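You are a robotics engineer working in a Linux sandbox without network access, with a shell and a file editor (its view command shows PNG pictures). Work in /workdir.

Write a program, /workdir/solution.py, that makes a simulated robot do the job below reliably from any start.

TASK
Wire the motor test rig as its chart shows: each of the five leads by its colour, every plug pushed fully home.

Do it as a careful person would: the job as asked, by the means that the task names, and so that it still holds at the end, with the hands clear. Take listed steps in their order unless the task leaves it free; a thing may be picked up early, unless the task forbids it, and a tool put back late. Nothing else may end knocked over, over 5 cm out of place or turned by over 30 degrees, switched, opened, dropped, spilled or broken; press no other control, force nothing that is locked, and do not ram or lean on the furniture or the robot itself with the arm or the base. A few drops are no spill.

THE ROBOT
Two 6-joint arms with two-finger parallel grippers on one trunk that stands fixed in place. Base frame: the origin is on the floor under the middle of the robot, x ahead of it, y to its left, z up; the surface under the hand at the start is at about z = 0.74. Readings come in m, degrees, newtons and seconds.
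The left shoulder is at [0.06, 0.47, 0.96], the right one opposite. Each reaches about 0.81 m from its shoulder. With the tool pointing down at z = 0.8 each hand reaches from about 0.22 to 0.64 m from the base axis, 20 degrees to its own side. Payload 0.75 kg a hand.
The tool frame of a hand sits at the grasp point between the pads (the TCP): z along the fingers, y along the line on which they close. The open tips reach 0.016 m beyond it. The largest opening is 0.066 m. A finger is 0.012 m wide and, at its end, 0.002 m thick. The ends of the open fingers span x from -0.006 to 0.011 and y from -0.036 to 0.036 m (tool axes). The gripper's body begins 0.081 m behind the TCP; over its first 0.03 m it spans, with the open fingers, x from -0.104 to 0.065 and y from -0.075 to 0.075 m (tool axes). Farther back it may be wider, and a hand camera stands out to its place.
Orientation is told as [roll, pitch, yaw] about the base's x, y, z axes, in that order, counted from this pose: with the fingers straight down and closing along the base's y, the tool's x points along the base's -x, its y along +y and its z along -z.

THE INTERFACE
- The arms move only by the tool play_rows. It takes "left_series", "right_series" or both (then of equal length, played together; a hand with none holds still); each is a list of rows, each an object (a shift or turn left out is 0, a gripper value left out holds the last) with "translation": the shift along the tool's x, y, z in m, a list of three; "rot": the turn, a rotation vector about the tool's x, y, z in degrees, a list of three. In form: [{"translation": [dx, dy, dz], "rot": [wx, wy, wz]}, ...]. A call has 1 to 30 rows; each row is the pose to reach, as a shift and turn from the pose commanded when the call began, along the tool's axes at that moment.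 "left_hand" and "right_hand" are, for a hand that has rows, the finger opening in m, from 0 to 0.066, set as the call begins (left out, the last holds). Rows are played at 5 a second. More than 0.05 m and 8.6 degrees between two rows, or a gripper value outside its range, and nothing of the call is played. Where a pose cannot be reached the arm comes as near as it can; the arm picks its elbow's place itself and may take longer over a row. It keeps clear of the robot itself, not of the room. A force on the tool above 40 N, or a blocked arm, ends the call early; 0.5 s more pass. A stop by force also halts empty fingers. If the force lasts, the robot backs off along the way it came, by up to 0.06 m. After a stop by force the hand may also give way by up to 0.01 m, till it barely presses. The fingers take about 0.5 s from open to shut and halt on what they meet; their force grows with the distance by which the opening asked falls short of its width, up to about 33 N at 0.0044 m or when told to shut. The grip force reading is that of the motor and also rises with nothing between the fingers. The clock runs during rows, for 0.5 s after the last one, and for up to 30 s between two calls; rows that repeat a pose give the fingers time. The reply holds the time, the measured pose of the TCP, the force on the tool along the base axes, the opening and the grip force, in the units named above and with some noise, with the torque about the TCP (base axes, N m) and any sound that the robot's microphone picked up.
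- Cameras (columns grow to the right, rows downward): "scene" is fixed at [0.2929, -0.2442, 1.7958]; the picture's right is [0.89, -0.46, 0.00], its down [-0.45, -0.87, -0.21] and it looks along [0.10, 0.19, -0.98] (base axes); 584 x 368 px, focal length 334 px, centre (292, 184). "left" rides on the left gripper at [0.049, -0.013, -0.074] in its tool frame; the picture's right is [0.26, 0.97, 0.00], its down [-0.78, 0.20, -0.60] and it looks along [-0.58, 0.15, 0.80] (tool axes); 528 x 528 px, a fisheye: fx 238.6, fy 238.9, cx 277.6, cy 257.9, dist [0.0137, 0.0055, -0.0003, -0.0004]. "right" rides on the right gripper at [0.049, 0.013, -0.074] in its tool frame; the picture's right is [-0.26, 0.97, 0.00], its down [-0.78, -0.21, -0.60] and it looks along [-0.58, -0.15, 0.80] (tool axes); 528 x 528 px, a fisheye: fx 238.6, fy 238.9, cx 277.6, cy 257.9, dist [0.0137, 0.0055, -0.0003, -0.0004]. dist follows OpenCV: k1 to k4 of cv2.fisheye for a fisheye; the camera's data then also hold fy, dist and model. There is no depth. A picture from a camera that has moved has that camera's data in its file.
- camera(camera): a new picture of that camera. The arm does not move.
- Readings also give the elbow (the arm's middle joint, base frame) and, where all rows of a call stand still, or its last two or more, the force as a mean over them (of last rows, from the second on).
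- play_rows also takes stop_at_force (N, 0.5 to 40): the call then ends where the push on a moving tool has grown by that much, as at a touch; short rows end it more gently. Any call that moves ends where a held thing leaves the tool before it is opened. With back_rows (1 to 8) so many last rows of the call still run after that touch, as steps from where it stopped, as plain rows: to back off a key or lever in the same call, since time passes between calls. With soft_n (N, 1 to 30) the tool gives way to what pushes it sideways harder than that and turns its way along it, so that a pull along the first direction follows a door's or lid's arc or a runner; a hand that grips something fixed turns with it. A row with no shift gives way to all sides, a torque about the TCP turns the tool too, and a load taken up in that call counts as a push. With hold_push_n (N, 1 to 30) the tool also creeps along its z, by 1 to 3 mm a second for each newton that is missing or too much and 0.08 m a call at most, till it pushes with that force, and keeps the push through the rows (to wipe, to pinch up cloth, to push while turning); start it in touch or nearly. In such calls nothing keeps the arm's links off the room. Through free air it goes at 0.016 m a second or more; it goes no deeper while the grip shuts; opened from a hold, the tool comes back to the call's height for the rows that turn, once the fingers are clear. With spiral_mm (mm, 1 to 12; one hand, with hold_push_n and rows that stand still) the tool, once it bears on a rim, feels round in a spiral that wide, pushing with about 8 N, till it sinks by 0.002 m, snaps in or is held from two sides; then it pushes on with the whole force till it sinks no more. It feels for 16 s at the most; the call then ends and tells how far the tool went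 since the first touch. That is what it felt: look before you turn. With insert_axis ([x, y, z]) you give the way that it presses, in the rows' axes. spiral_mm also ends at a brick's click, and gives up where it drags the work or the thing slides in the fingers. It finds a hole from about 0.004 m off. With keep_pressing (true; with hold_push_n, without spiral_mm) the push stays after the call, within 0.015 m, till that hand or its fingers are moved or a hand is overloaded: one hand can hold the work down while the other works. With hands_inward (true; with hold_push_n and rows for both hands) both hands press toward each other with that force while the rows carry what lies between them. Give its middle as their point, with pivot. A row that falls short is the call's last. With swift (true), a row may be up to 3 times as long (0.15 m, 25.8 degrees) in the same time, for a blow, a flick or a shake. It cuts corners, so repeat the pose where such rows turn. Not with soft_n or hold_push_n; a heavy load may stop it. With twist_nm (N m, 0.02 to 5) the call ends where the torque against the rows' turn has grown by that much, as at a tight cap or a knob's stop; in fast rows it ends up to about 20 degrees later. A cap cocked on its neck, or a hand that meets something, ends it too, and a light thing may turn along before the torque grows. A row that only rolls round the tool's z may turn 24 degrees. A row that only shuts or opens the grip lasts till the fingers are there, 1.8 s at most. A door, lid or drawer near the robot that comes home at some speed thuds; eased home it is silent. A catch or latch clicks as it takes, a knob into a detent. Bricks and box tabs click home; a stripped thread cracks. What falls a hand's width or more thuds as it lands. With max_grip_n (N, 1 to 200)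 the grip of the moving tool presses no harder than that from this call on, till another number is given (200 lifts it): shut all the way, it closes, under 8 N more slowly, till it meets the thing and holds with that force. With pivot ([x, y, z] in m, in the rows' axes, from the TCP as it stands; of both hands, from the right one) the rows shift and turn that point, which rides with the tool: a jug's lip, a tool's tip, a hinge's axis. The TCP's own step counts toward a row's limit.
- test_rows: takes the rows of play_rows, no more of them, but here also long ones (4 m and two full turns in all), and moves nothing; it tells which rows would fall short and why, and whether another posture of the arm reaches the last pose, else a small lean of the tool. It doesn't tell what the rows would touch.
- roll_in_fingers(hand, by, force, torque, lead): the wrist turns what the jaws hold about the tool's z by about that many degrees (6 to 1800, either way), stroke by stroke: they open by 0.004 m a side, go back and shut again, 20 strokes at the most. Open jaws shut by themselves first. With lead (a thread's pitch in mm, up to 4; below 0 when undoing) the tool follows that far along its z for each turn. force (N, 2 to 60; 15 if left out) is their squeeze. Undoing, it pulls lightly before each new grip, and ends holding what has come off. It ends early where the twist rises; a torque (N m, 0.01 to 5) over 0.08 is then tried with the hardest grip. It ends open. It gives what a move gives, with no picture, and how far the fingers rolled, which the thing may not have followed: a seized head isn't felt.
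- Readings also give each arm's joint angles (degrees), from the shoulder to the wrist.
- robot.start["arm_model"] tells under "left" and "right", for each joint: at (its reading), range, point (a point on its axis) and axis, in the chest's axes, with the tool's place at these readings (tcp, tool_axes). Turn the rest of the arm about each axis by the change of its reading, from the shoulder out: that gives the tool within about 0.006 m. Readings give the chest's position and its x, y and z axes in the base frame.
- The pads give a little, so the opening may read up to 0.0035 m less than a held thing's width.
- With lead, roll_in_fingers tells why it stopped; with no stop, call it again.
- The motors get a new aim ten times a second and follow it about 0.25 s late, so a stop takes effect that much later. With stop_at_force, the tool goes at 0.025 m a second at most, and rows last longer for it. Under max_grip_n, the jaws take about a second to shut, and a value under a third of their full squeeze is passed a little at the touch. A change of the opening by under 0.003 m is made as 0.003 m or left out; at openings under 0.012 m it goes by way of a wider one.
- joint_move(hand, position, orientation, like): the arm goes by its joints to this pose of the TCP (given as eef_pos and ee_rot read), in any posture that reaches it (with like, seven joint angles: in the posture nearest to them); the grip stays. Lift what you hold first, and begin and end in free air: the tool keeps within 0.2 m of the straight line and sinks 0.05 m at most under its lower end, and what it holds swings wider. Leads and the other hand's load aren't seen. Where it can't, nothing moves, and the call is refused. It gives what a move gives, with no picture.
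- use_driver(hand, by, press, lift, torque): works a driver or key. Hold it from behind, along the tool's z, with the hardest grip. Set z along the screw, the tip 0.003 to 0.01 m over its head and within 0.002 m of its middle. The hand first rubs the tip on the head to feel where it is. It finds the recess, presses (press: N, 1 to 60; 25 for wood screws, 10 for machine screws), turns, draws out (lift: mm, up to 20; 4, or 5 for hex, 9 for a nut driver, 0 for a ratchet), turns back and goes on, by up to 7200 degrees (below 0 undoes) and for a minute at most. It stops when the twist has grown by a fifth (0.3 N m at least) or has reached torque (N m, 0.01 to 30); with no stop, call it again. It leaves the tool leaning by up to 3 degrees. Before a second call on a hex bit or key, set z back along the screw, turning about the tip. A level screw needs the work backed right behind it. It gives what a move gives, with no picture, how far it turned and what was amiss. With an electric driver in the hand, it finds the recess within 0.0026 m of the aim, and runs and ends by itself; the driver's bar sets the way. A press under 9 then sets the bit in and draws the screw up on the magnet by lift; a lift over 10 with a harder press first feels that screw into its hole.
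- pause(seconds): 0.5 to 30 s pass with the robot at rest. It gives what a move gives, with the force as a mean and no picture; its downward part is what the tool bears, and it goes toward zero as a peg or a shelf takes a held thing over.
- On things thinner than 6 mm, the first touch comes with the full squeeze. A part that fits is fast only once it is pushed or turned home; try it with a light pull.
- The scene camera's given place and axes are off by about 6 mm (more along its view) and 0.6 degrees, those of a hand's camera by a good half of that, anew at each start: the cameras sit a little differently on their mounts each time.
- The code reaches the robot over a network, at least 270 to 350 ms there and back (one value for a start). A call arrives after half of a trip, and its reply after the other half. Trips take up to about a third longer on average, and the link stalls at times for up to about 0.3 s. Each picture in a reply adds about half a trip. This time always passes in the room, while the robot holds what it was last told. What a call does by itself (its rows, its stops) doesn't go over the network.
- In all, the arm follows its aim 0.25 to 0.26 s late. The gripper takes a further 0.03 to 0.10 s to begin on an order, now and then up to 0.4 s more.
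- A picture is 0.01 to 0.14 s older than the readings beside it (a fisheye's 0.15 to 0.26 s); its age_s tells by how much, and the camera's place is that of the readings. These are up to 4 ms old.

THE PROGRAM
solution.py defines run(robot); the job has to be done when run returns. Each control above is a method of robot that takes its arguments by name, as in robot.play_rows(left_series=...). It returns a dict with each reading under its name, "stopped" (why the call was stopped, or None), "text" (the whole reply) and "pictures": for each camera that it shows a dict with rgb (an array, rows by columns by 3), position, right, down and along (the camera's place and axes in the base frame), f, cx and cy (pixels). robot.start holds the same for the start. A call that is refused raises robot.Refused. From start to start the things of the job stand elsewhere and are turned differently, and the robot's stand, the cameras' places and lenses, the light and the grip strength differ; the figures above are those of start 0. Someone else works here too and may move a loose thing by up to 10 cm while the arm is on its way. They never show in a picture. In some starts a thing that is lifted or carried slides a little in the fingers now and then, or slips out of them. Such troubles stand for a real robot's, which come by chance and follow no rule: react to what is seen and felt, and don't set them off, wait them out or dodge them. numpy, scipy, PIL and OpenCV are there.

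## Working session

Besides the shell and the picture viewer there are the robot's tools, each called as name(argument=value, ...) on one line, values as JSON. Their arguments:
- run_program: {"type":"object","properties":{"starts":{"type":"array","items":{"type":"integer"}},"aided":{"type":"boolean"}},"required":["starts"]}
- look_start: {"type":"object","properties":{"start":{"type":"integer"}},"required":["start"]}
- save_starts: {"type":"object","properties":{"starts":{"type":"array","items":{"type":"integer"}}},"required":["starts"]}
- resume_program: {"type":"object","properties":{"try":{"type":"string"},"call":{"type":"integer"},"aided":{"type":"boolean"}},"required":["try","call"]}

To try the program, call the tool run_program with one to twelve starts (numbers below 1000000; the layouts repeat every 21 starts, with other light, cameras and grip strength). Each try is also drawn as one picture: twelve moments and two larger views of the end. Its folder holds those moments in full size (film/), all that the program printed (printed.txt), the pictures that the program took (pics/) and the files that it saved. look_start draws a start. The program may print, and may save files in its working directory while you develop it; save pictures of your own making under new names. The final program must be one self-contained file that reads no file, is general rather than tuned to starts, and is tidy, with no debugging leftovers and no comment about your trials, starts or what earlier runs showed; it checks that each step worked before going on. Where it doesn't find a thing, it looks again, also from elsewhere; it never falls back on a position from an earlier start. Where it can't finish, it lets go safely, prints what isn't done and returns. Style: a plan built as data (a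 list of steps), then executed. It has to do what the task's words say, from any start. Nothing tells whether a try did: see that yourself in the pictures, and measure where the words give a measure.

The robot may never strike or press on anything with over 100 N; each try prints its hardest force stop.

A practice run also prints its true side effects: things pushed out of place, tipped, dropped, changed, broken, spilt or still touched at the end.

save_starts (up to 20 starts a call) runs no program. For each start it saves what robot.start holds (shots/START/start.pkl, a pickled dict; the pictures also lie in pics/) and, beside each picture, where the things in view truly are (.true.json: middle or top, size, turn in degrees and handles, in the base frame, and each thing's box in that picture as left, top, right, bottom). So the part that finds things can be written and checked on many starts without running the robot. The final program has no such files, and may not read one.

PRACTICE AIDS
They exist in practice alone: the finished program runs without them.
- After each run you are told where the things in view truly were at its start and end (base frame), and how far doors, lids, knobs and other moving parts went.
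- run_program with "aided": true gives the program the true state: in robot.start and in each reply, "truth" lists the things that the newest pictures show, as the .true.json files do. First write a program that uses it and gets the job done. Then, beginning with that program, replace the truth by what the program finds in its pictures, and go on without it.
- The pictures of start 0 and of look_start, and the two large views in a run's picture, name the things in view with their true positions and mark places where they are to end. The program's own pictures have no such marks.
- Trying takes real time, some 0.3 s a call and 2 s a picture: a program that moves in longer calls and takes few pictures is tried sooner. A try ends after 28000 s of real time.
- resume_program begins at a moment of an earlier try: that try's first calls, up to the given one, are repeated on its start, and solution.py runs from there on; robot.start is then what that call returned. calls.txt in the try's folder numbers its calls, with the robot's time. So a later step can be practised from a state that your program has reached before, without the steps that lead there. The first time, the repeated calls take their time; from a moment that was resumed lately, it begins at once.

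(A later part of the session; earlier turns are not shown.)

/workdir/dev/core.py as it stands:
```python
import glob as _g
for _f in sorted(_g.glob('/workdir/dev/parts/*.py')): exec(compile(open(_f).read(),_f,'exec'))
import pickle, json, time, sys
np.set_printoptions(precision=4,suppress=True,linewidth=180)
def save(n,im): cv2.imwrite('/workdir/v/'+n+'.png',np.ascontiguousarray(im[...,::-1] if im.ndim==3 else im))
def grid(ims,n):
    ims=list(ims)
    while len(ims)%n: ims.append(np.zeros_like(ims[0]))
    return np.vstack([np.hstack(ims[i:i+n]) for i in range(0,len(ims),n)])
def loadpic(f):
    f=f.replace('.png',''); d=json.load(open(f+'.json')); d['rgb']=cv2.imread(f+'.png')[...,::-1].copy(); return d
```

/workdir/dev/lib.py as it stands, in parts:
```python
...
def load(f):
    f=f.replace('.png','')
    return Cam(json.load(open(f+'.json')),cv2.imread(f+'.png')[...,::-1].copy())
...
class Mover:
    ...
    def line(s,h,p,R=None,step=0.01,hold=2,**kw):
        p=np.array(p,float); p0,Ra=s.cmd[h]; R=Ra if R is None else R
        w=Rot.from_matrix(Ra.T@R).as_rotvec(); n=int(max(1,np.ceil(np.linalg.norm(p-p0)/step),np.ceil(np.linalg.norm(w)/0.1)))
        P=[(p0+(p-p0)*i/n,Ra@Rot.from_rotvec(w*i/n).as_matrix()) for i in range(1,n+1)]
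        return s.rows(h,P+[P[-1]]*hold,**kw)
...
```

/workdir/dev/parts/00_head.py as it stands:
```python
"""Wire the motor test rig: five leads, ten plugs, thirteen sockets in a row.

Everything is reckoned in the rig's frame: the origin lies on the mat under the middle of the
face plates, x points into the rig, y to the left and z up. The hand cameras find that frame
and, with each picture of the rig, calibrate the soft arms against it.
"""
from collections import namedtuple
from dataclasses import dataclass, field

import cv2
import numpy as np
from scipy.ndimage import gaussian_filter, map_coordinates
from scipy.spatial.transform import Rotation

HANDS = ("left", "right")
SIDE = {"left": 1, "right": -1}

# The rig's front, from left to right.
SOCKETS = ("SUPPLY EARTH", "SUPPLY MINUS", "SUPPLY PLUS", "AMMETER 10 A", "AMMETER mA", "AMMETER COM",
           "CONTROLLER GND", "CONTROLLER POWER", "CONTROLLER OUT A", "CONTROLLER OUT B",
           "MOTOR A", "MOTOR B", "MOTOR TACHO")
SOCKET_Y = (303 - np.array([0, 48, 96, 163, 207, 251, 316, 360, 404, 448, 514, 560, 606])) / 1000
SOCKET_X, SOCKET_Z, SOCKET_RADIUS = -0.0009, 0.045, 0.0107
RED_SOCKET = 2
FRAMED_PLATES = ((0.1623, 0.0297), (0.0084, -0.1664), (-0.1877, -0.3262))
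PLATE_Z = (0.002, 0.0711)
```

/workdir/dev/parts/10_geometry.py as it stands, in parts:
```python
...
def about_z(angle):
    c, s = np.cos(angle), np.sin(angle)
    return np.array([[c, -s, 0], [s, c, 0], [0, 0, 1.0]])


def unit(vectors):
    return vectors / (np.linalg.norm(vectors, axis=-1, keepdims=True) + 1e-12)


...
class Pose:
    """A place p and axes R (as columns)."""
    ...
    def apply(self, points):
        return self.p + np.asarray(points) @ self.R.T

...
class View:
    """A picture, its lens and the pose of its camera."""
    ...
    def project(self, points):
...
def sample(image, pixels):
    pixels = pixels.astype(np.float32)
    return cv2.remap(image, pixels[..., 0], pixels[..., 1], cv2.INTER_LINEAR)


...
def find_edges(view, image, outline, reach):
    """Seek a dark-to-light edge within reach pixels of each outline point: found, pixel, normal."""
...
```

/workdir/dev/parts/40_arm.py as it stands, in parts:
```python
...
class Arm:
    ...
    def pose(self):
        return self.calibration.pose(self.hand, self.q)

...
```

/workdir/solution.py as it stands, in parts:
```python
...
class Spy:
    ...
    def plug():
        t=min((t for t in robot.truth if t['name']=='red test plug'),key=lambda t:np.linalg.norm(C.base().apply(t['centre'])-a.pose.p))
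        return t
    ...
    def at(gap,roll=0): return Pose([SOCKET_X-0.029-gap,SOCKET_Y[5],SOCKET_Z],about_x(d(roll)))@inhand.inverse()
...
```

View /workdir/v/a.png

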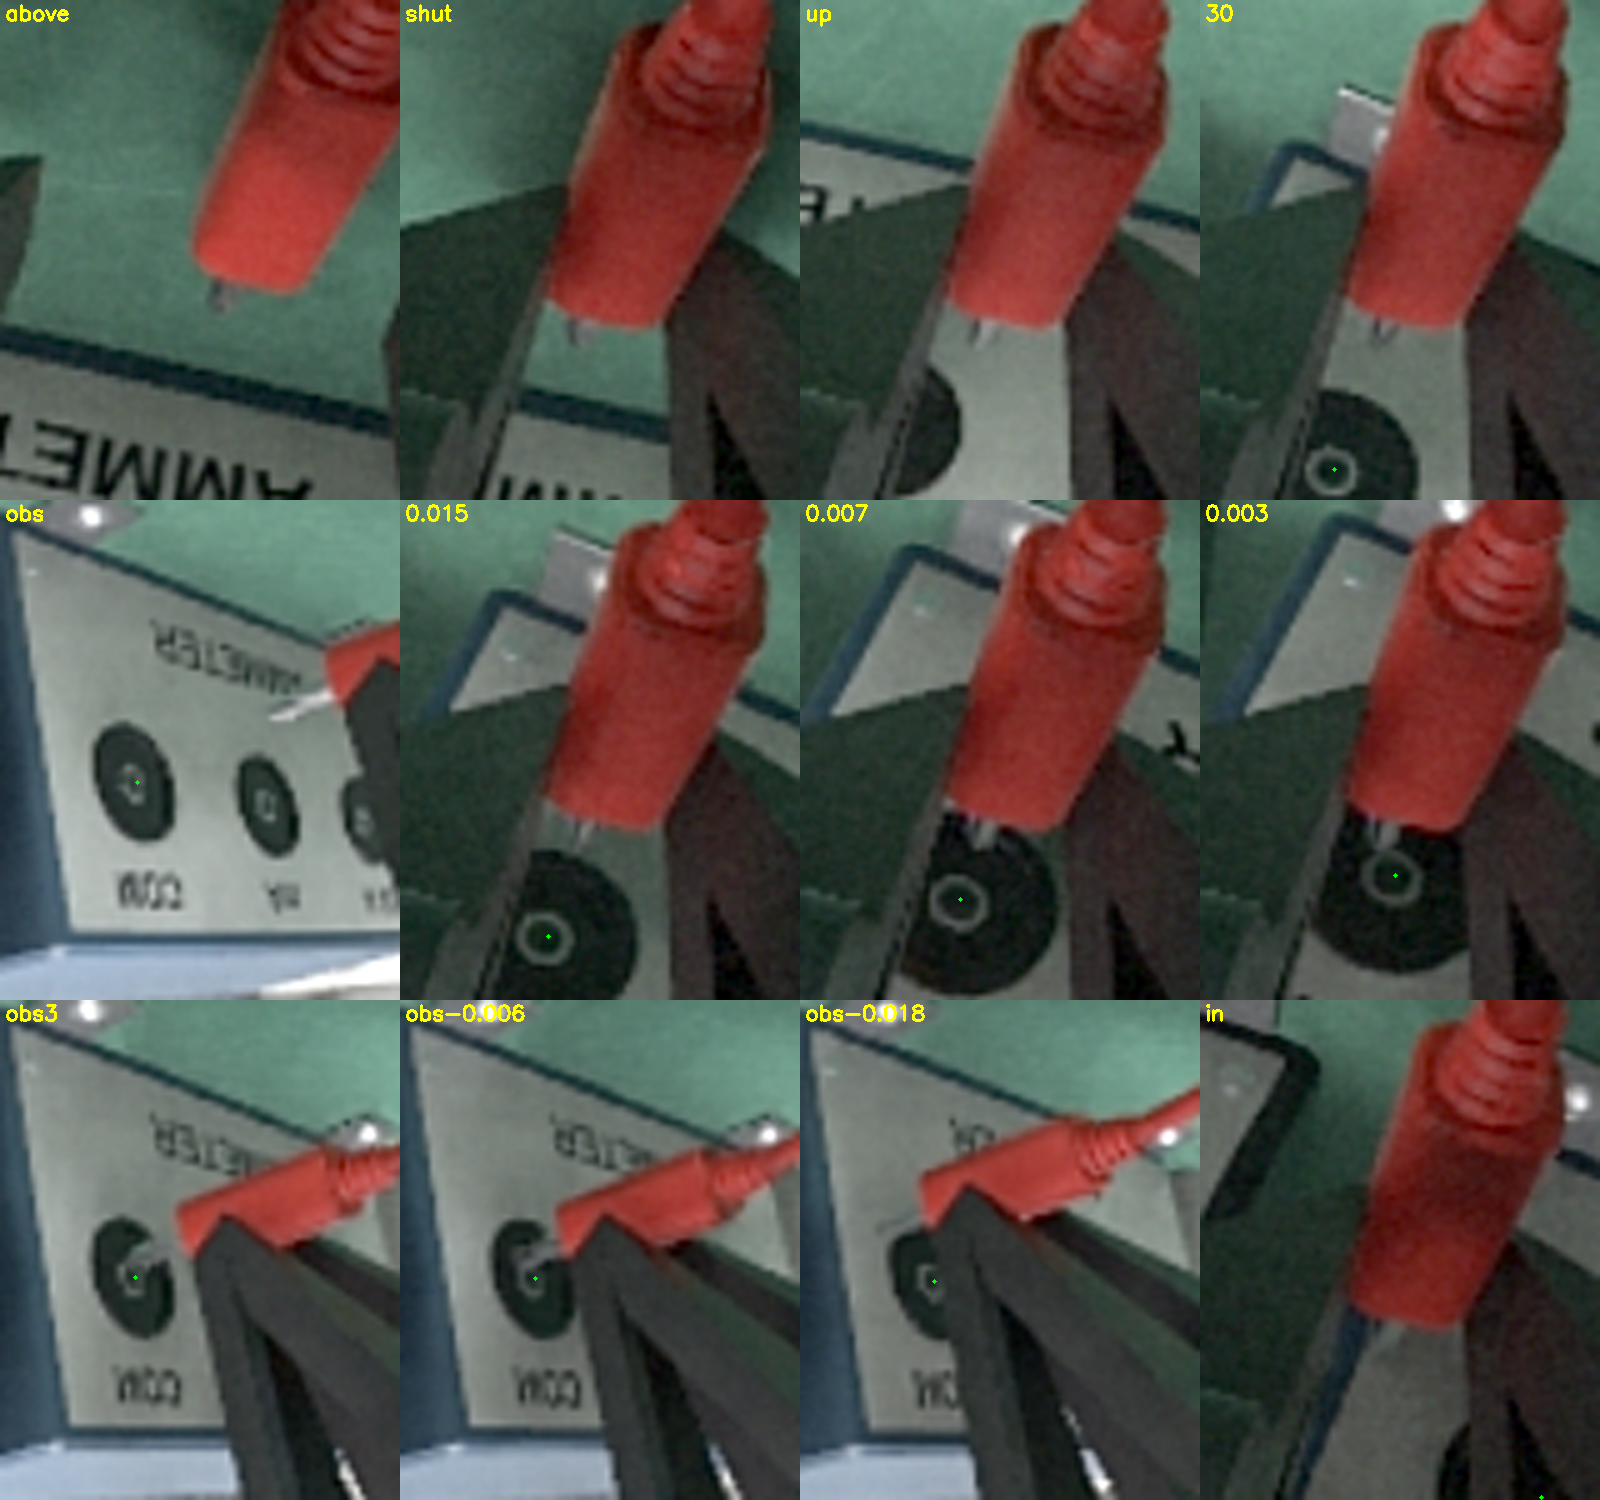

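```bash
cd /workdir/dev; cat > t1.py <<'E'
from core import *
K=pickle.load(open('../runs/004_start0/keep.pkl','rb'))
print(json.dumps(K[0][7])[:1500])
for k in K:
    if k[0]=='obs3': print(json.dumps(k[7])[:2500])
E
python t1.py; ls ../shots/0 ../shots/0/pics; cat ../shots/0/pics/*scene.true.json | head -c 3000
```

```text
[{"name": "red test lead", "centre": [0.371, 0.125, 0.742], "corners": [[0.304, 0.16, 0.742], [0.303, 0.093, 0.742], [0.469, 0.079, 0.746], [0.471, 0.167, 0.746]], "top_z": 0.746}, {"name": "red test plug", "centre": [0.494, 0.167, 0.746], "size": [0.012, 0.012, 0.05], "yaw": 89.0, "tilt": 90, "foot_top_z": [0.74, 0.752]}, {"name": "red test plug", "centre": [0.492, 0.079, 0.746], "size": [0.012, 0.012, 0.05], "yaw": 89.0, "tilt": 90, "foot_top_z": [0.74, 0.752]}, {"name": "yellow test lead", "centre": [0.277, -0.172, 0.743], "corners": [[0.2, -0.146, 0.742], [0.213, -0.206, 0.742], [0.383, -0.213, 0.746], [0.367, -0.124, 0.746]], "top_z": 0.746}, {"name": "yellow test plug", "centre": [0.39, -0.125, 0.746], "size": [0.012, 0.012, 0.05], "yaw": 87.0, "tilt": 90, "foot_top_z": [0.74, 0.752]}, {"name": "yellow test plug", "centre": [0.406, -0.212, 0.746], "size": [0.012, 0.012, 0.05], "yaw": 92.0, "tilt": 90, "foot_top_z": [0.74, 0.752]}, {"name": "black test lead", "centre": [0.333, 0.279, 0.742], "corners": [[0.258, 0.285, 0.742], [0.401, 0.195, 0.746], [0.441, 0.273, 0.746], [0.279, 0.335, 0.742]], "top_z": 0.746}, {"name": "black test plug", "centre": [0.461, 0.262, 0.746], "size": [0.012, 0.012, 0.05], "yaw": 63.0, "tilt": 90, "foot_top_z": [0.74, 0.752]}, {"name": "black test plug", "centre": [0.421, 0.184, 0.746], "size": [0.012, 0.012, 0.05], "yaw": 63.0, "tilt": 90, "foot_top_z": [0.74, 0.752]}, {"name": "blue test lead", "centre": [0.266, -0.186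, 0.744], "corners": [[
[{"name": "red test lead", "centre": [0.385, 0.093, 0.753], "corners": [[0.317, 0.126, 0.742], [0.329, 0.055, 0.747], [0.489, 0.022, 0.786], [0.471, 0.167, 0.746]], "top_z": 0.786}, {"name": "red test plug", "centre": [0.494, 0.167, 0.746], "size": [0.012, 0.012, 0.05], "yaw": 89.0, "tilt": 90, "foot_top_z": [0.74, 0.752]}, {"name": "red test plug", "centre": [0.512, 0.022, 0.786], "size": [0.012, 0.012, 0.05], "yaw": 90.0, "tilt": 90, "foot_top_z": [0.779, 0.793]}, {"name": "yellow test plug", "centre": [0.406, -0.212, 0.746], "size": [0.012, 0.012, 0.05], "yaw": 92.0, "tilt": 90, "foot_top_z": [0.74, 0.752]}, {"name": "black test lead", "centre": [0.333, 0.279, 0.742], "corners": [[0.258, 0.285, 0.742], [0.401, 0.195, 0.746], [0.441, 0.273, 0.746], [0.279, 0.335, 0.742]], "top_z": 0.746}, {"name": "black test plug", "centre": [0.461, 0.262, 0.746], "size": [0.012, 0.012, 0.05], "yaw": 63.0, "tilt": 90, "foot_top_z": [0.74, 0.752]}, {"name": "black test plug", "centre": [0.421, 0.184, 0.746], "size": [0.012, 0.012, 0.05], "yaw": 63.0, "tilt": 90, "foot_top_z": [0.74, 0.752]}, {"name": "blue test lead", "centre": [0.266, -0.186, 0.744], "corners": [[0.188, -0.195, 0.743], [0.349, -0.255, 0.746], [0.373, -0.171, 0.746], [0.216, -0.136, 0.747]], "top_z": 0.747}, {"name": "blue test plug", "centre": [0.395, -0.177, 0.746], "size": [0.012, 0.012, 0.05], "yaw": 77.0, "tilt": 90, "foot_top_z": [0.74, 0.752]}, {"name": "blue test plug", "centre": [0.371, -0.261, 0.746], "size": [0.012, 0.012, 0.05], "yaw": 77.0, "tilt": 90, "foot_top_z": [0.74, 0.752]}, {"name": "purple test lead", "centre": [0.365, -0.097, 0.742], "corners": [[0.291, -0.123, 0.742], [0.459, -0.145, 0.746], [0.469, -0.058, 0.746], [0.297, -0.063, 0.742]], "top_z": 0.746}, {"name": "purple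 test plug", "centre": [0.492, -0.059, 0.746], "size": [0.012, 0.012, 0.05], "yaw": 88.0, "tilt": 90, "foot_top_z": [0.74, 0.752]}, {"name": "purple test plug", "centre": [0.482, -0.146, 0.746], "size": [0.012, 0.012, 0.05], "yaw": 86.0, "tilt": 90, "foot_top_z": [0.74, 0.752]}]
../shots/0:
pics
start.pkl

../shots/0/pics:
000_left.json
000_left.png
000_left.true.json
000_right.json
000_right.png
000_right.true.json
000_scene.json
000_scene.png
000_scene.true.json
{"time_s": 0.0, "things": [{"name": "red test lead", "centre": [0.371, 0.125, 0.742], "corners": [[0.304, 0.16, 0.742], [0.303, 0.093, 0.742], [0.469, 0.079, 0.746], [0.471, 0.167, 0.746]], "top_z": 0.746, "box": [241, 118, 297, 161]}, {"name": "red test plug", "centre": [0.494, 0.167, 0.746], "size": [0.012, 0.012, 0.05], "yaw": 89.0, "tilt": 90, "foot_top_z": [0.74, 0.752], "box": [285, 112, 299, 119]}, {"name": "red test plug", "centre": [0.492, 0.079, 0.746], "size": [0.012, 0.012, 0.05], "yaw": 89.0, "tilt": 90, "foot_top_z": [0.74, 0.752], "box": [297, 134, 310, 142]}, {"name": "yellow test lead", "centre": [0.277, -0.172, 0.743], "corners": [[0.2, -0.146, 0.742], [0.213, -0.206, 0.742], [0.383, -0.213, 0.746], [0.367, -0.124, 0.746]], "top_z": 0.746}, {"name": "yellow test plug", "centre": [0.39, -0.125, 0.746], "size": [0.012, 0.012, 0.05], "yaw": 87.0, "tilt": 90, "foot_top_z": [0.74, 0.752]}, {"name": "yellow test plug", "centre": [0.406, -0.212, 0.746], "size": [0.012, 0.012, 0.05], "yaw": 92.0, "tilt": 90, "foot_top_z": [0.74, 0.752], "box": [316, 224, 330, 233]}, {"name": "black test lead", "centre": [0.333, 0.279, 0.742], "corners": [[0.258, 0.285, 0.742], [0.401, 0.195, 0.746], [0.441, 0.273, 0.746], [0.279, 0.335, 0.742]], "top_z": 0.746, "box": [214, 95, 263, 123]}, {"name": "black test plug",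 "centre": [0.461, 0.262, 0.746], "size": [0.012, 0.012, 0.05], "yaw": 63.0, "tilt": 90, "foot_top_z": [0.74, 0.752], "box": [263, 94, 278, 98]}, {"name": "black test plug", "centre": [0.421, 0.184, 0.746], "size": [0.012, 0.012, 0.05], "yaw": 63.0, "tilt": 90, "foot_top_z": [0.74, 0.752], "box": [263, 118, 278, 123]}, {"name": "blue test lead", "centre": [0.266, -0.186, 0.744], "corners": [[0.188, -0.195, 0.743], [0.349, -0.255, 0.746], [0.373, -0.171, 0.746], [0.216, -0.136, 0.747]], "top_z": 0.747, "box": [280, 223, 312, 259]}, {"name": "blue test plug", "centre": [0.395, -0.177, 0.746], "size": [0.012, 0.012, 0.05], "yaw": 77.0, "tilt": 90, "foot_top_z": [0.74, 0.752], "box": [309, 217, 322, 223]}, {"name": "blue test plug", "centre": [0.371, -0.261, 0.746], "size": [0.012, 0.012, 0.05], "yaw": 77.0, "tilt": 90, "foot_top_z": [0.74, 0.752], "box": [312, 245, 328, 251]}, {"name": "purple test lead", "centre": [0.365, -0.097, 0.742], "corners": [[0.291, -0.123, 0.742], [0.459, -0.145, 0.746], [0.469, -0.058, 0.746], [0.297, -0.063, 0.742]], "top_z": 0.746, "box": [294, 177, 323, 213]}, {"name": "purple test plug", "centre": [0.482, -0.146, 0.746], "size": [0.012, 0.012, 0.05], "yaw": 86.0, "tilt": 90, "foot_top_z": [0.74, 0.752]}]}
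```

```bash
cd /workdir/dev; cat > t1.py <<'E'
from core import *
K=pickle.load(open('../runs/004_start0/keep.pkl','rb'))
D={k[0]:k for k in K}
def ortho(v,c,yaw,z=0.006,cell=0.0001,hx=0.045,hy=0.015):
    u,w=np.meshgrid(np.arange(-hx,hx,cell),np.arange(hy,-hy,-cell))
    P=np.stack([u,w,0*u+z],-1)@about_z(yaw).T+[c[0],c[1],0]
    im=sample(v.rgb,v.project(P)).astype(float)
    im=(255*(im/160).clip(0,1)**0.7).astype(np.uint8)
    for x in range(0,im.shape[1],50): cv2.line(im,(x,0),(x,10 if x!=450 else 30),(255,255,0),1)
    return im
ims=[]
V=lambda t:View(D[t][2],Pose(D[t][3],D[t][4]))
for t in ('pre','above','shut'): ims.append(ortho(V(t),(-0.0512,0.1027),np.radians(-1.7)))
for t in ('pre','30','obs3'): ims.append(ortho(V(t),(-0.0535,-0.0352),np.radians(-2.7)))
for t in ('pre','30'): ims.append(ortho(V(t),(-0.048,0.1907),np.radians(-1.7)))
for t in ('obs3','obs'): ims.append(ortho(V(t),(-0.0645,-0.122),np.radians(-4.7)))
for t in ('pre','above','30','obs3'):print(V(t).pose.p)
save('a',grid(ims,2))
E
python t1.py
```

```text
[-0.1352  0.0903  0.1011]
[-0.1303  0.0905  0.0695]
[-0.1367  0.052   0.1051]
[-0.1173 -0.1093  0.0985]
```

View /workdir/v/a.png

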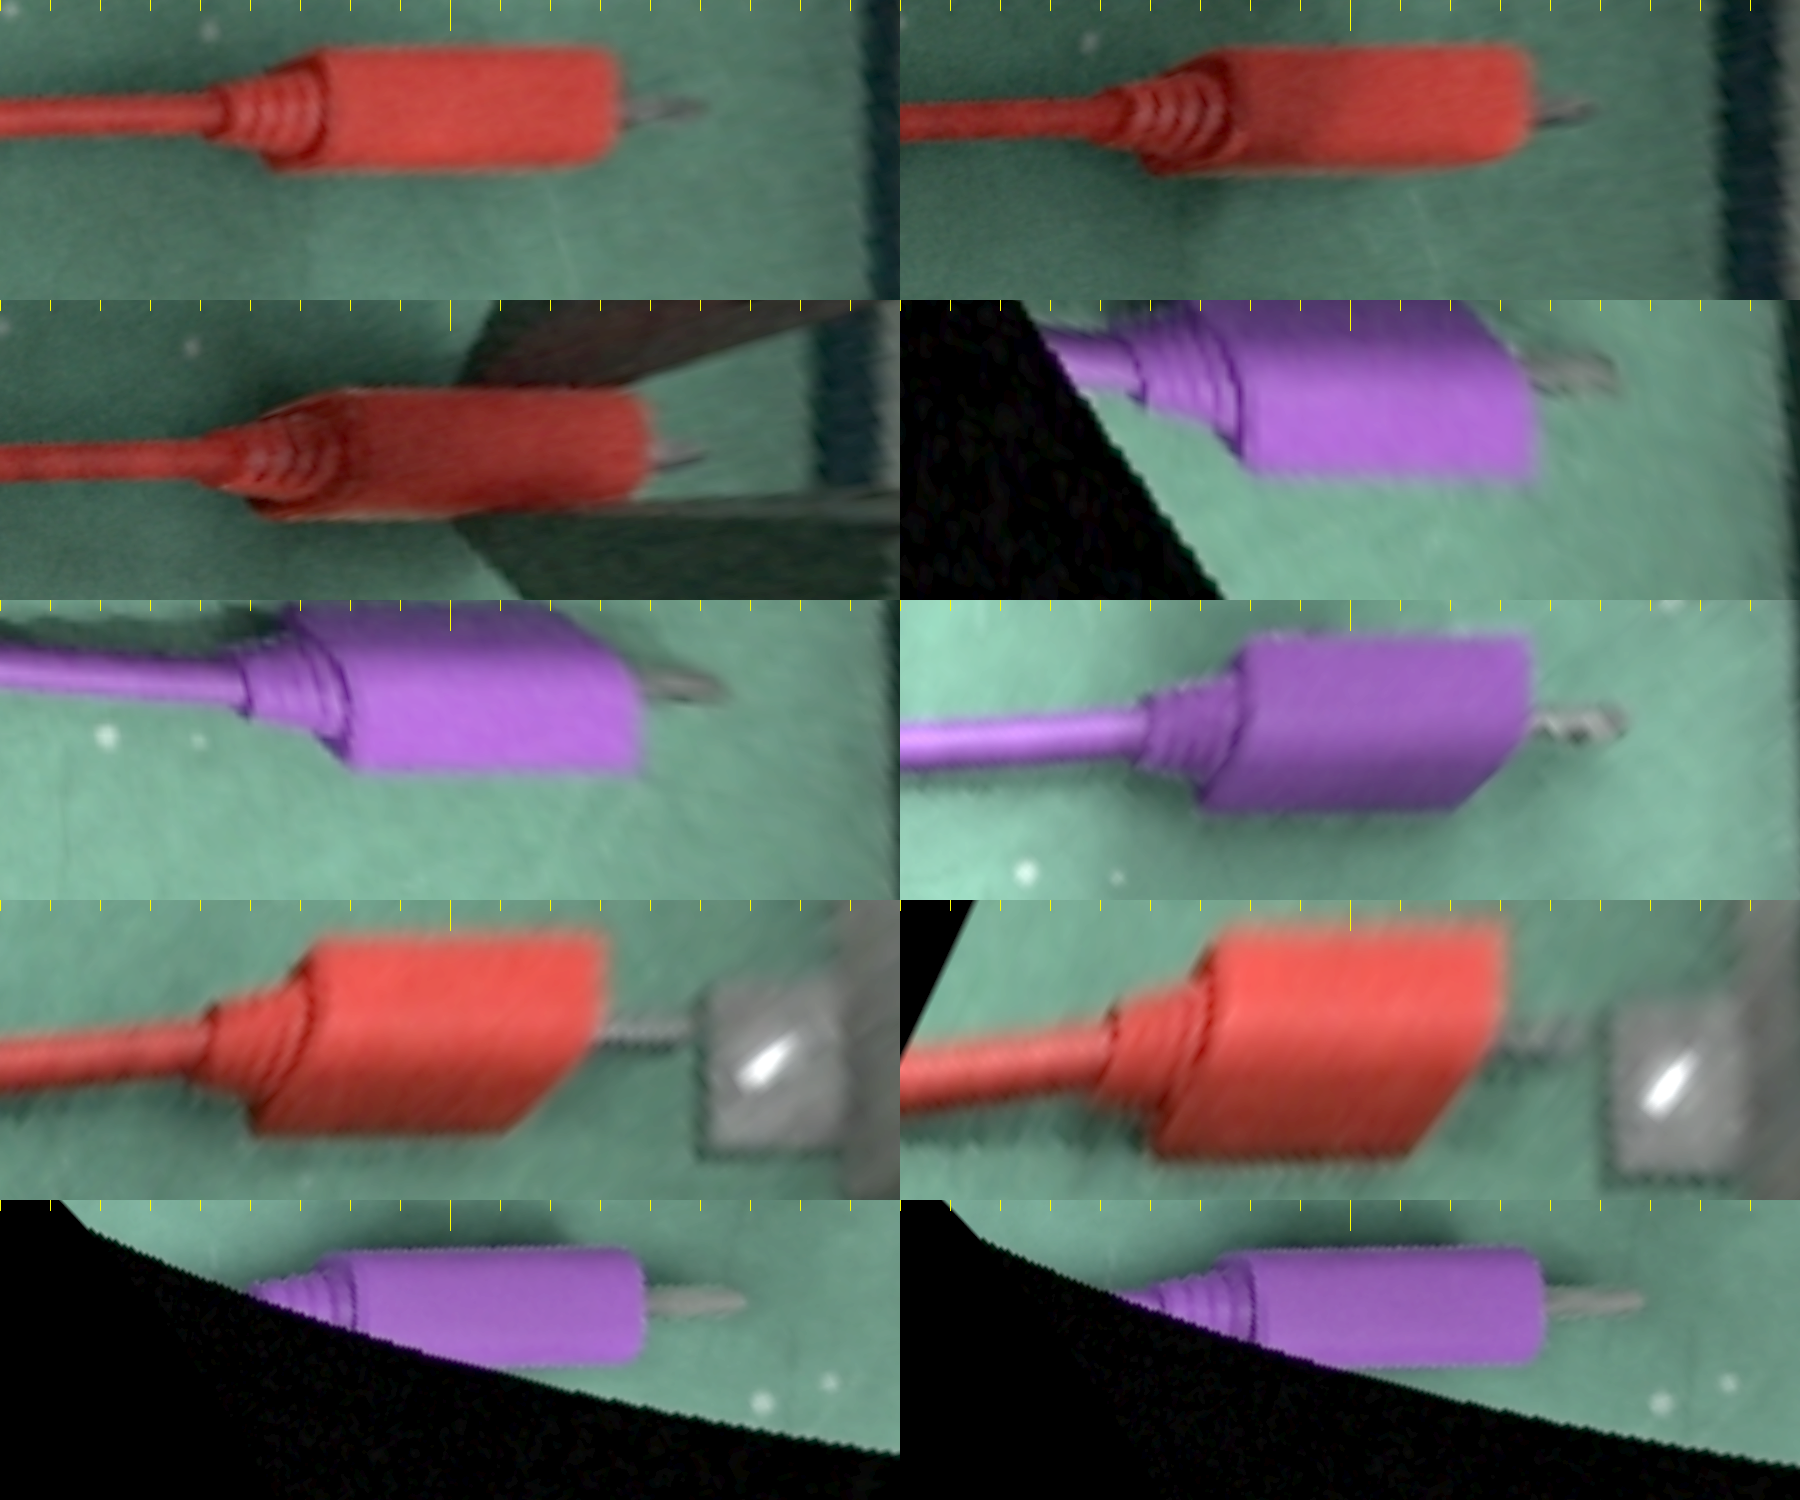

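```bash
cd /workdir/dev; cat > t1.py <<'E'
from core import *
ims=[]
for s in range(20):
    p=loadpic(f'../shots/{s}/pics/000_right'); im=p['rgb'][20:330,70:480].copy(); cv2.putText(im,str(s),(5,20),0,0.7,(255,255,0),2); ims.append(im)
save('a',grid(ims,4))
E
python t1.py
```

```text
(no output)
```

View /workdir/v/a.png

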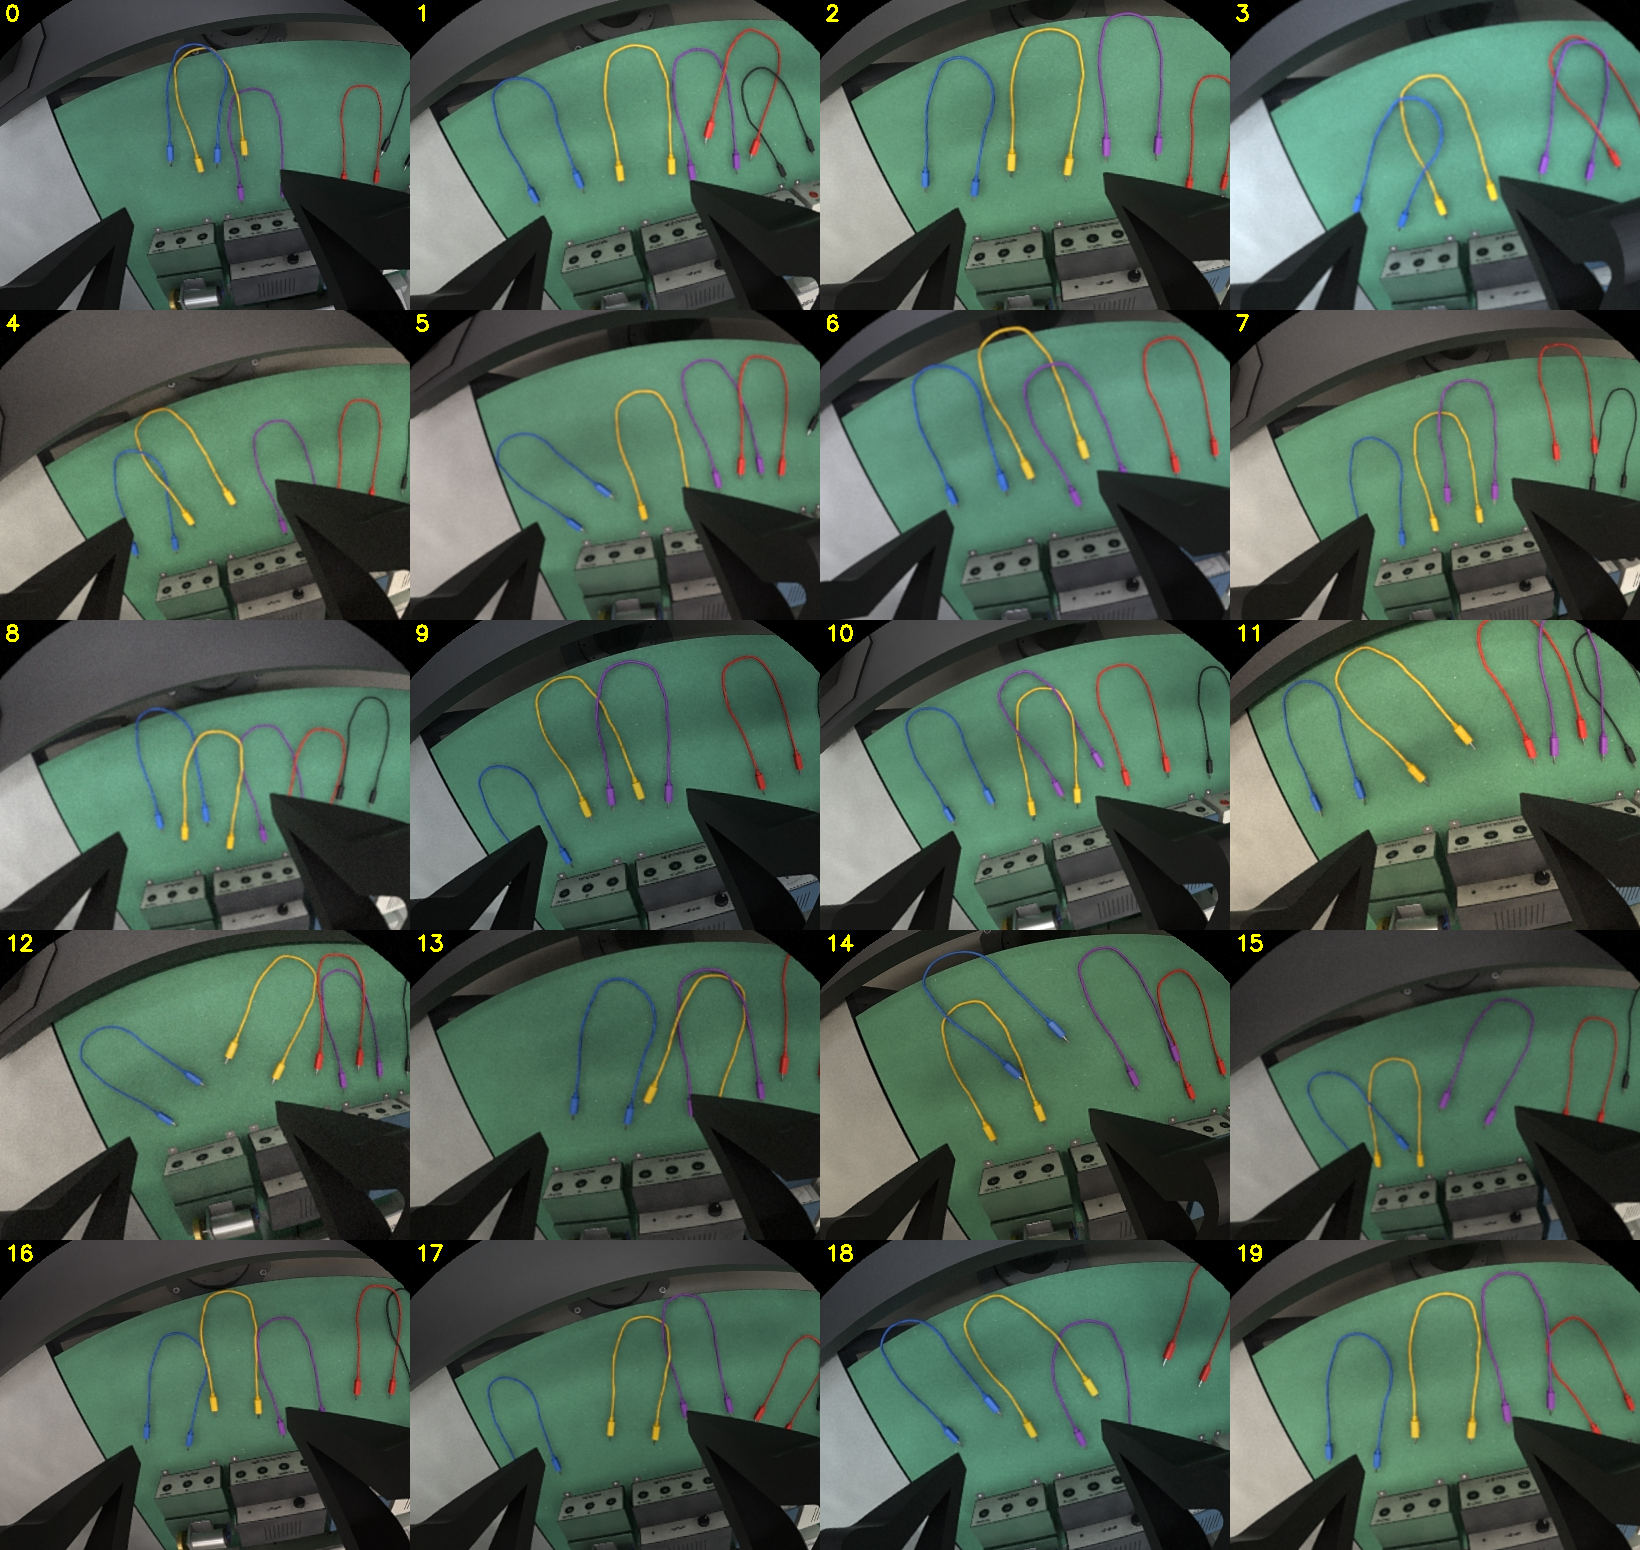

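```bash
cd /workdir/dev; cat > t2.py <<'E'
from core import *
from scipy.optimize import least_squares
K=pickle.load(open('../runs/004_start0/keep.pkl','rb'))
D={k[0]:k for k in K}
V=lambda t:View(D[t][2],Pose(D[t][3],D[t][4]))
TINT={'red':[1,-1,0],'purple':[.5,-1,.5],'yellow':[.7,.3,-1],'blue':[-.3,-.7,1]}
def image(v,col):
    return gaussian_filter((140-v.rgb.astype(np.float32)@np.float32(TINT[col])).clip(0,None),0.6)
def body(sh):
    a,b,p,L=sh
    t=np.arange(48)*np.pi/24; c,s=np.cos(t),np.sin(t); r=(abs(c)**p+abs(s)**p)**(-1/p)
    return np.vstack([np.stack([0*t+x,a*r*c,b*r*s],1) for x in (0.011,0.011-L)])
def samples(v,plug,sh):
    P=plug.apply(body(sh)); px=v.project(P)
    h=cv2.convexHull(px.astype(np.float32),returnPoints=False)[:,0]
    I=[]
    for i,j in zip(h,np.roll(h,-1)):
        n=max(1,int(np.linalg.norm(px[i]-px[j])/2))
        I+=[(i,j,(k+.5)/n) for k in range(n)]
    I=np.array(I); return I[:,0].astype(int),I[:,1].astype(int),I[:,2:]
def outline(v,plug,sh,I):
    P=plug.apply(body(sh)); i,j,t=I
    pts=P[i]*(1-t)+P[j]*t; al=P[j]-P[i]; li=np.cross(al,pts-v.pose.p); li*=np.sign((li*(pts-plug.p)).sum(1))[:,None]
    return Outline(pts,al,li)
def keepmask(v,plug,pts):
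    ax=plug.apply(np.linspace([-0.016,0,0],[-0.035,0,0],20)); ray=unit(pts-v.pose.p)
    return np.linalg.norm(np.cross(ax[None]-v.pose.p,ray[:,None]),axis=2).min(1)>0.0055
items=[('red',('pre','above'),[-0.0512,0.1067,-0.03]),('purple',('pre','above','shut','up','30','0.015','obs3','obs'),[-0.0535,-0.031,-0.047]),('red',('pre','above','up','30','0.015'),[-0.0485,0.1945,-0.03]),('purple',('obs3','obs'),[-0.0645,-0.1175,-0.08])]
x=np.r_[0.006,0.006,4,0.027,0.004,np.ravel([i[2] for i in items])]
def pose(x,k): return Pose([x[5+3*k],x[6+3*k],x[4]],about_z(x[7+3*k]))
for reach in (5,3,2,2):
    obs=[]
    for k,(col,tags,_) in enumerate(items):
        for t in tags:
            v=V(t); I=samples(v,pose(x,k),x[:4]); o=outline(v,pose(x,k),x[:4],I)
            f,px,n=find_edges(v,image(v,col),o,reach); f&=keepmask(v,pose(x,k),o.points)
            obs.append((k,v,I,f,px,n,t))
    def res(x,split=False):
        r=[((v.project(outline(v,pose(x,k),x[:4],I).points)-px)*n).sum(1)[f] for k,v,I,f,px,n,t in obs]
        return r if split else np.concatenate(r)
    s=least_squares(res,x,loss='cauchy',f_scale=0.4,x_scale=np.r_[.001,.001,1,.001,.001,[.001,.001,.03]*4]); x=s.x
    print(x[:5],np.std(s.fun),len(s.fun))
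print(x[5:].reshape(-1,3))
for o,r in zip(obs,res(x,True)): print(o[0],o[6],len(r),r.mean().round(2) if len(r) else 0,r.std().round(2) if len(r) else 0)
ims=[]
for k,v,I,f,px,n,t in obs:
    c=v.project(pose(x,k).p).astype(int); M=np.array([[5,0,-5*(c[0]-35)+2],[0,5,-5*(c[1]-35)+2]],float)
    im=cv2.warpAffine(v.rgb,M,(350,350),flags=cv2.INTER_CUBIC); im=(255*(im/160).clip(0,1)**0.7).astype(np.uint8)
    pp=np.vstack([v.project(outline(v,pose(x,k),x[:4],I).points)[f],v.project(pose(x,k).apply([[0.025,0,0],[-0.025,0,0]]))])
    for p in pp: cv2.circle(im,tuple((M@np.r_[p,1]).round().astype(int)),1,(255,255,0),-1)
    ims.append(im)
save('a',grid(ims,5))
E
python t2.py
```

```text
[0.0058 0.0057 4.2573 0.0263 0.0031] 0.8049003851335202 450
[0.0058 0.0056 4.3513 0.0263 0.0032] 0.22151795812501218 470
[0.0058 0.0056 4.3969 0.0263 0.0032] 0.17897606685734255 452
[0.0058 0.0056 4.4267 0.0263 0.0032] 0.18181567192212877 453
[[-0.0486  0.1071 -0.0205]
 [-0.0502 -0.0308 -0.0494]
 [-0.0466  0.1948 -0.0152]
 [-0.0627 -0.1181 -0.1034]]
0 pre 52 -0.02 0.16
0 above 42 0.04 0.15
1 pre 9 0.22 0.42
1 above 5 0.25 0.2
1 shut 9 -0.08 0.07
1 up 16 0.09 0.06
1 30 15 -0.08 0.08
1 0.015 14 -0.32 0.12
1 obs3 18 -0.08 0.04
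1 obs 19 -0.02 0.06
2 pre 55 0.05 0.1
2 above 41 0.17 0.21
2 up 55 -0.02 0.11
2 30 52 -0.0 0.12
2 0.015 51 -0.08 0.21
3 obs3 0 0 0
3 obs 0 0 0/workdir/dev/t2.py:11: RuntimeWarning: divide by zero encountered in power
  t=np.arange(48)*np.pi/24; c,s=np.cos(t),np.sin(t); r=(abs(c)**p+abs(s)**p)**(-1/p)
/workdir/dev/t2.py:12: RuntimeWarning: invalid value encountered in multiply
  return np.vstack([np.stack([0*t+x,a*r*c,b*r*s],1) for x in (0.011,0.011-L)])
/workdir/dev/parts/10_geometry.py:48: RuntimeWarning: invalid value encountered in matmul
  return self.p + np.asarray(points) @ self.R.T
/workdir/dev/t2.py:11: RuntimeWarning: overflow encountered in power
  t=np.arange(48)*np.pi/24; c,s=np.cos(t),np.sin(t); r=(abs(c)**p+abs(s)**p)**(-1/p)
```

View /workdir/v/a.png

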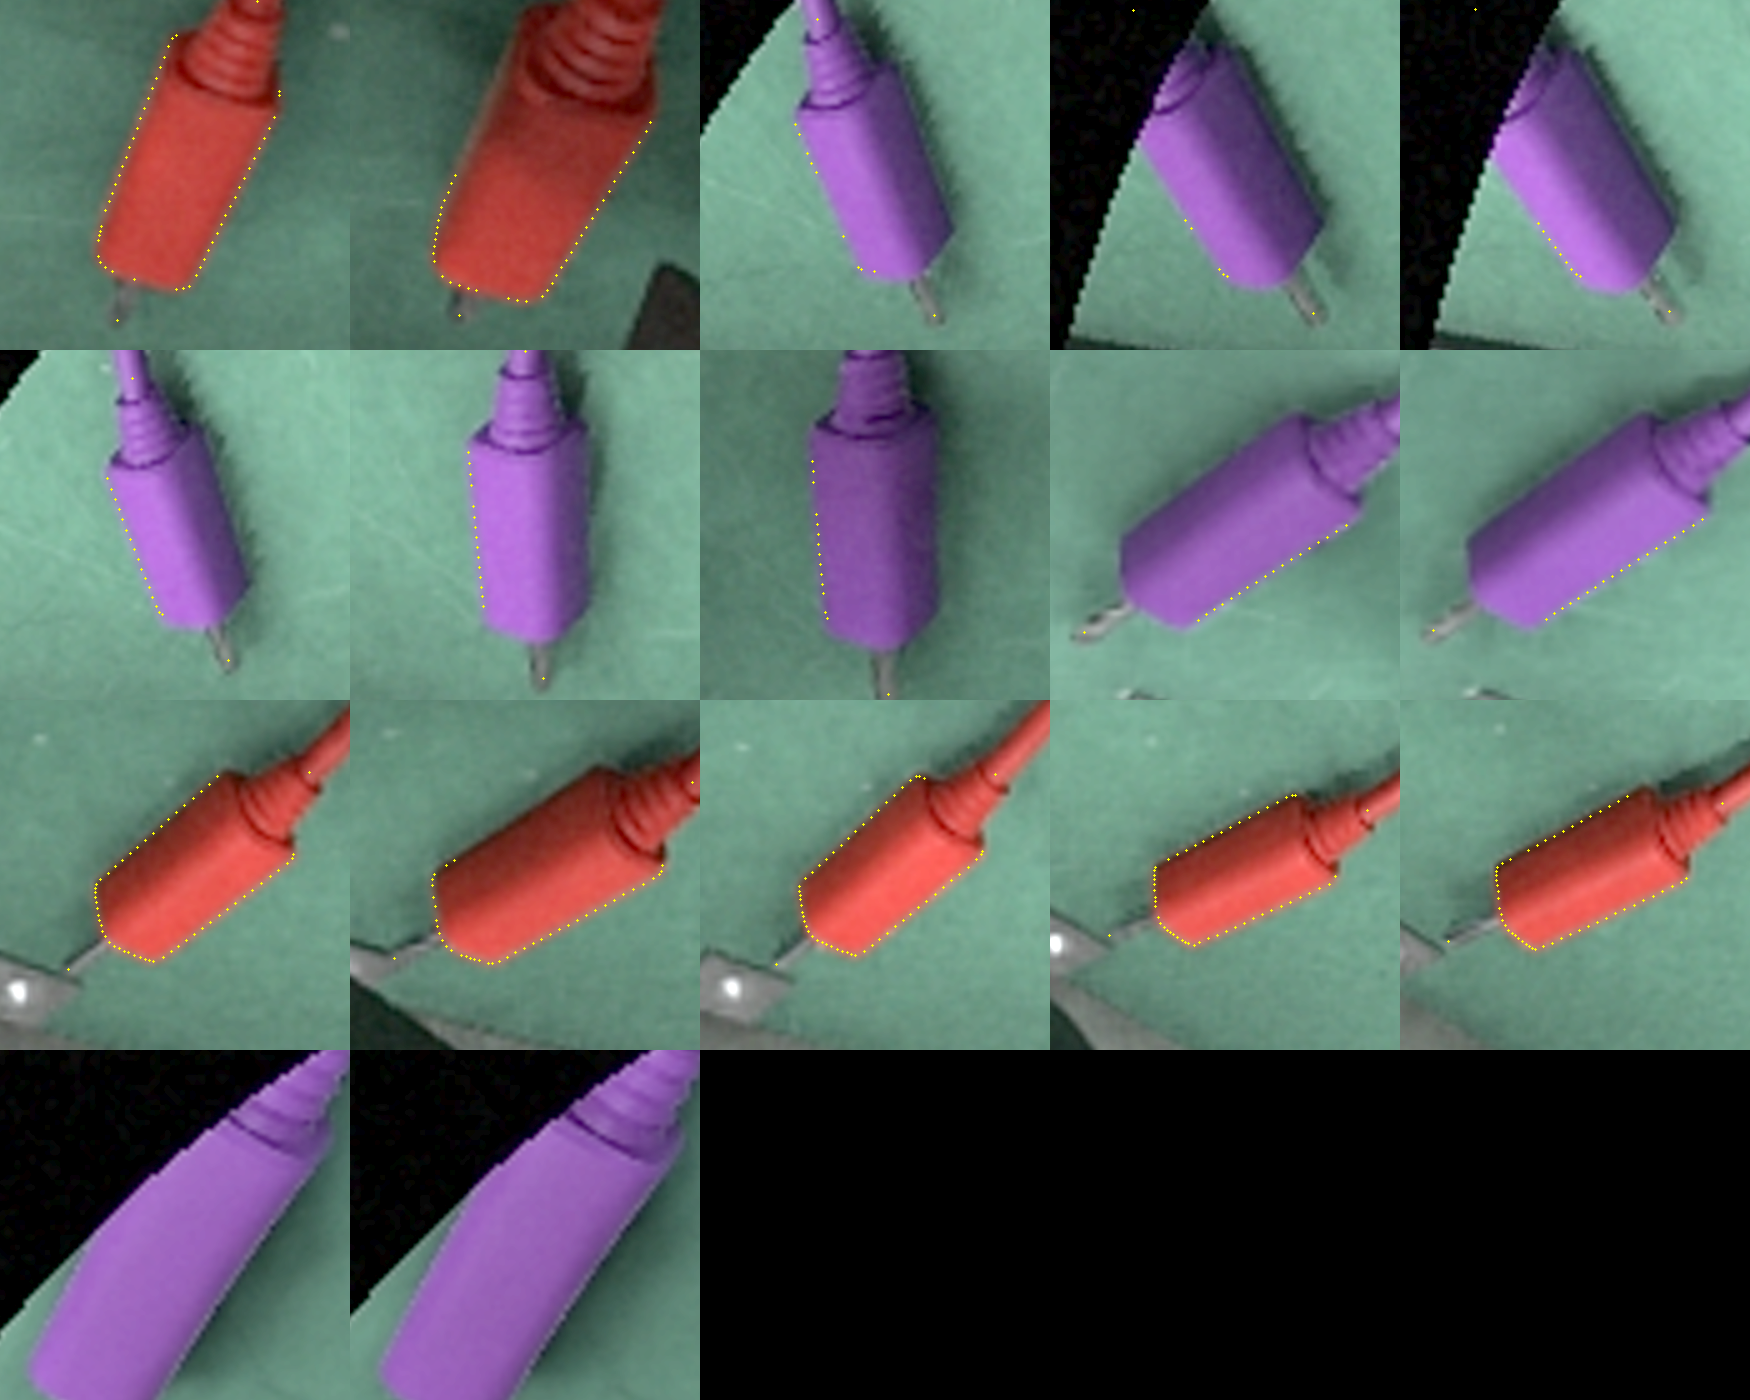

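```bash
cd /workdir/dev; sed -i 's/^SOCKET_X, SOCKET_Z, SOCKET_RADIUS = .*/SOCKET_X, SOCKET_Z, SOCKET_RADIUS = -0.0009, 0.048, 0.0107/; s/^PLATE_Z = .*/PLATE_Z = (0.005, 0.0741)/' parts/00_head.py
cat > t3.py <<'E'
from core import *
H=np.zeros((500,500,3)); N=np.zeros((500,500))
for s in range(20):
  for h in HANDS:
    im=cv2.GaussianBlur(loadpic(f'../shots/{s}/pics/000_{h}')['rgb'][20:260,100:440].astype(np.float32),(0,0),0.7)
    g=(im[...,1]>1.25*im[...,0])&(im[...,1]>im[...,2])&(im[...,1]>40)
    m=np.median(im[g],0)
    if h=='left': print(s,m.round(),end=' ')
    else: print(m.round())
    L=np.log((im+8)/(m+8)); u=L[...,0]-L[...,1]; v=L[...,2]-L[...,1]
    ok=im.max(2)>0.4*m[1]
    iu=(u*120+150).astype(int).clip(0,499)[ok]; iv=(250-v*120).astype(int).clip(0,499)[ok]
    np.add.at(H,(iv,iu),im[ok]); np.add.at(N,(iv,iu),1)
im=H/(H.max(2,keepdims=True)+1e-9)*(np.log1p(N)/np.log(60)).clip(0,1)[...,None]*255
im=cv2.resize(im.astype(np.uint8),None,fx=2,fy=2,interpolation=cv2.INTER_NEAREST)
for k in range(-2,6):
    cv2.line(im,(300+k*120,0),(300+k*120,999),(80,80,80),1); cv2.putText(im,str(k/2),(300+k*120,15),0,0.5,(255,255,255))
for k in range(-4,5):
    cv2.line(im,(0,500-k*120),(999,500-k*120),(80,80,80),1); cv2.putText(im,str(k/2),(0,500-k*120),0,0.5,(255,255,255))
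save('a',im)
E
python t3.py
```

```text
0 [54. 88. 73.] [ 77. 123. 104.]
1 [ 83. 130. 103.] [ 93. 146. 117.]
2 [ 96. 144. 114.] [ 97. 149. 117.]
3 [ 78. 128. 105.] [103. 169. 147.]
4 [ 90. 136. 103.] [ 96. 142. 108.]
5 [ 95. 146. 117.] [ 94. 139. 111.]
6 [105. 161. 139.] [ 91. 141. 120.]
7 [ 86. 132. 102.] [100. 147. 114.]
8 [ 84. 138. 115.] [ 97. 150. 122.]
9 [ 73. 116.  94.] [ 70. 114.  94.]
10 [ 79. 125.  98.] [ 91. 141. 112.]
11 [103. 153. 116.] [105. 152. 110.]
12 [ 87. 132. 104.] [ 91. 135. 104.]
13 [ 75. 118.  93.] [ 68. 106.  82.]
14 [ 89. 133.  98.] [ 79. 117.  86.]
15 [ 76. 123.  99.] [ 73. 112.  87.]
16 [ 74. 112.  91.] [ 81. 121.  95.]
17 [ 79. 125.  99.] [ 70. 111.  87.]
18 [ 82. 125.  99.] [ 79. 130. 107.]
19 [ 85. 129. 102.] [ 92. 138. 106.]
```

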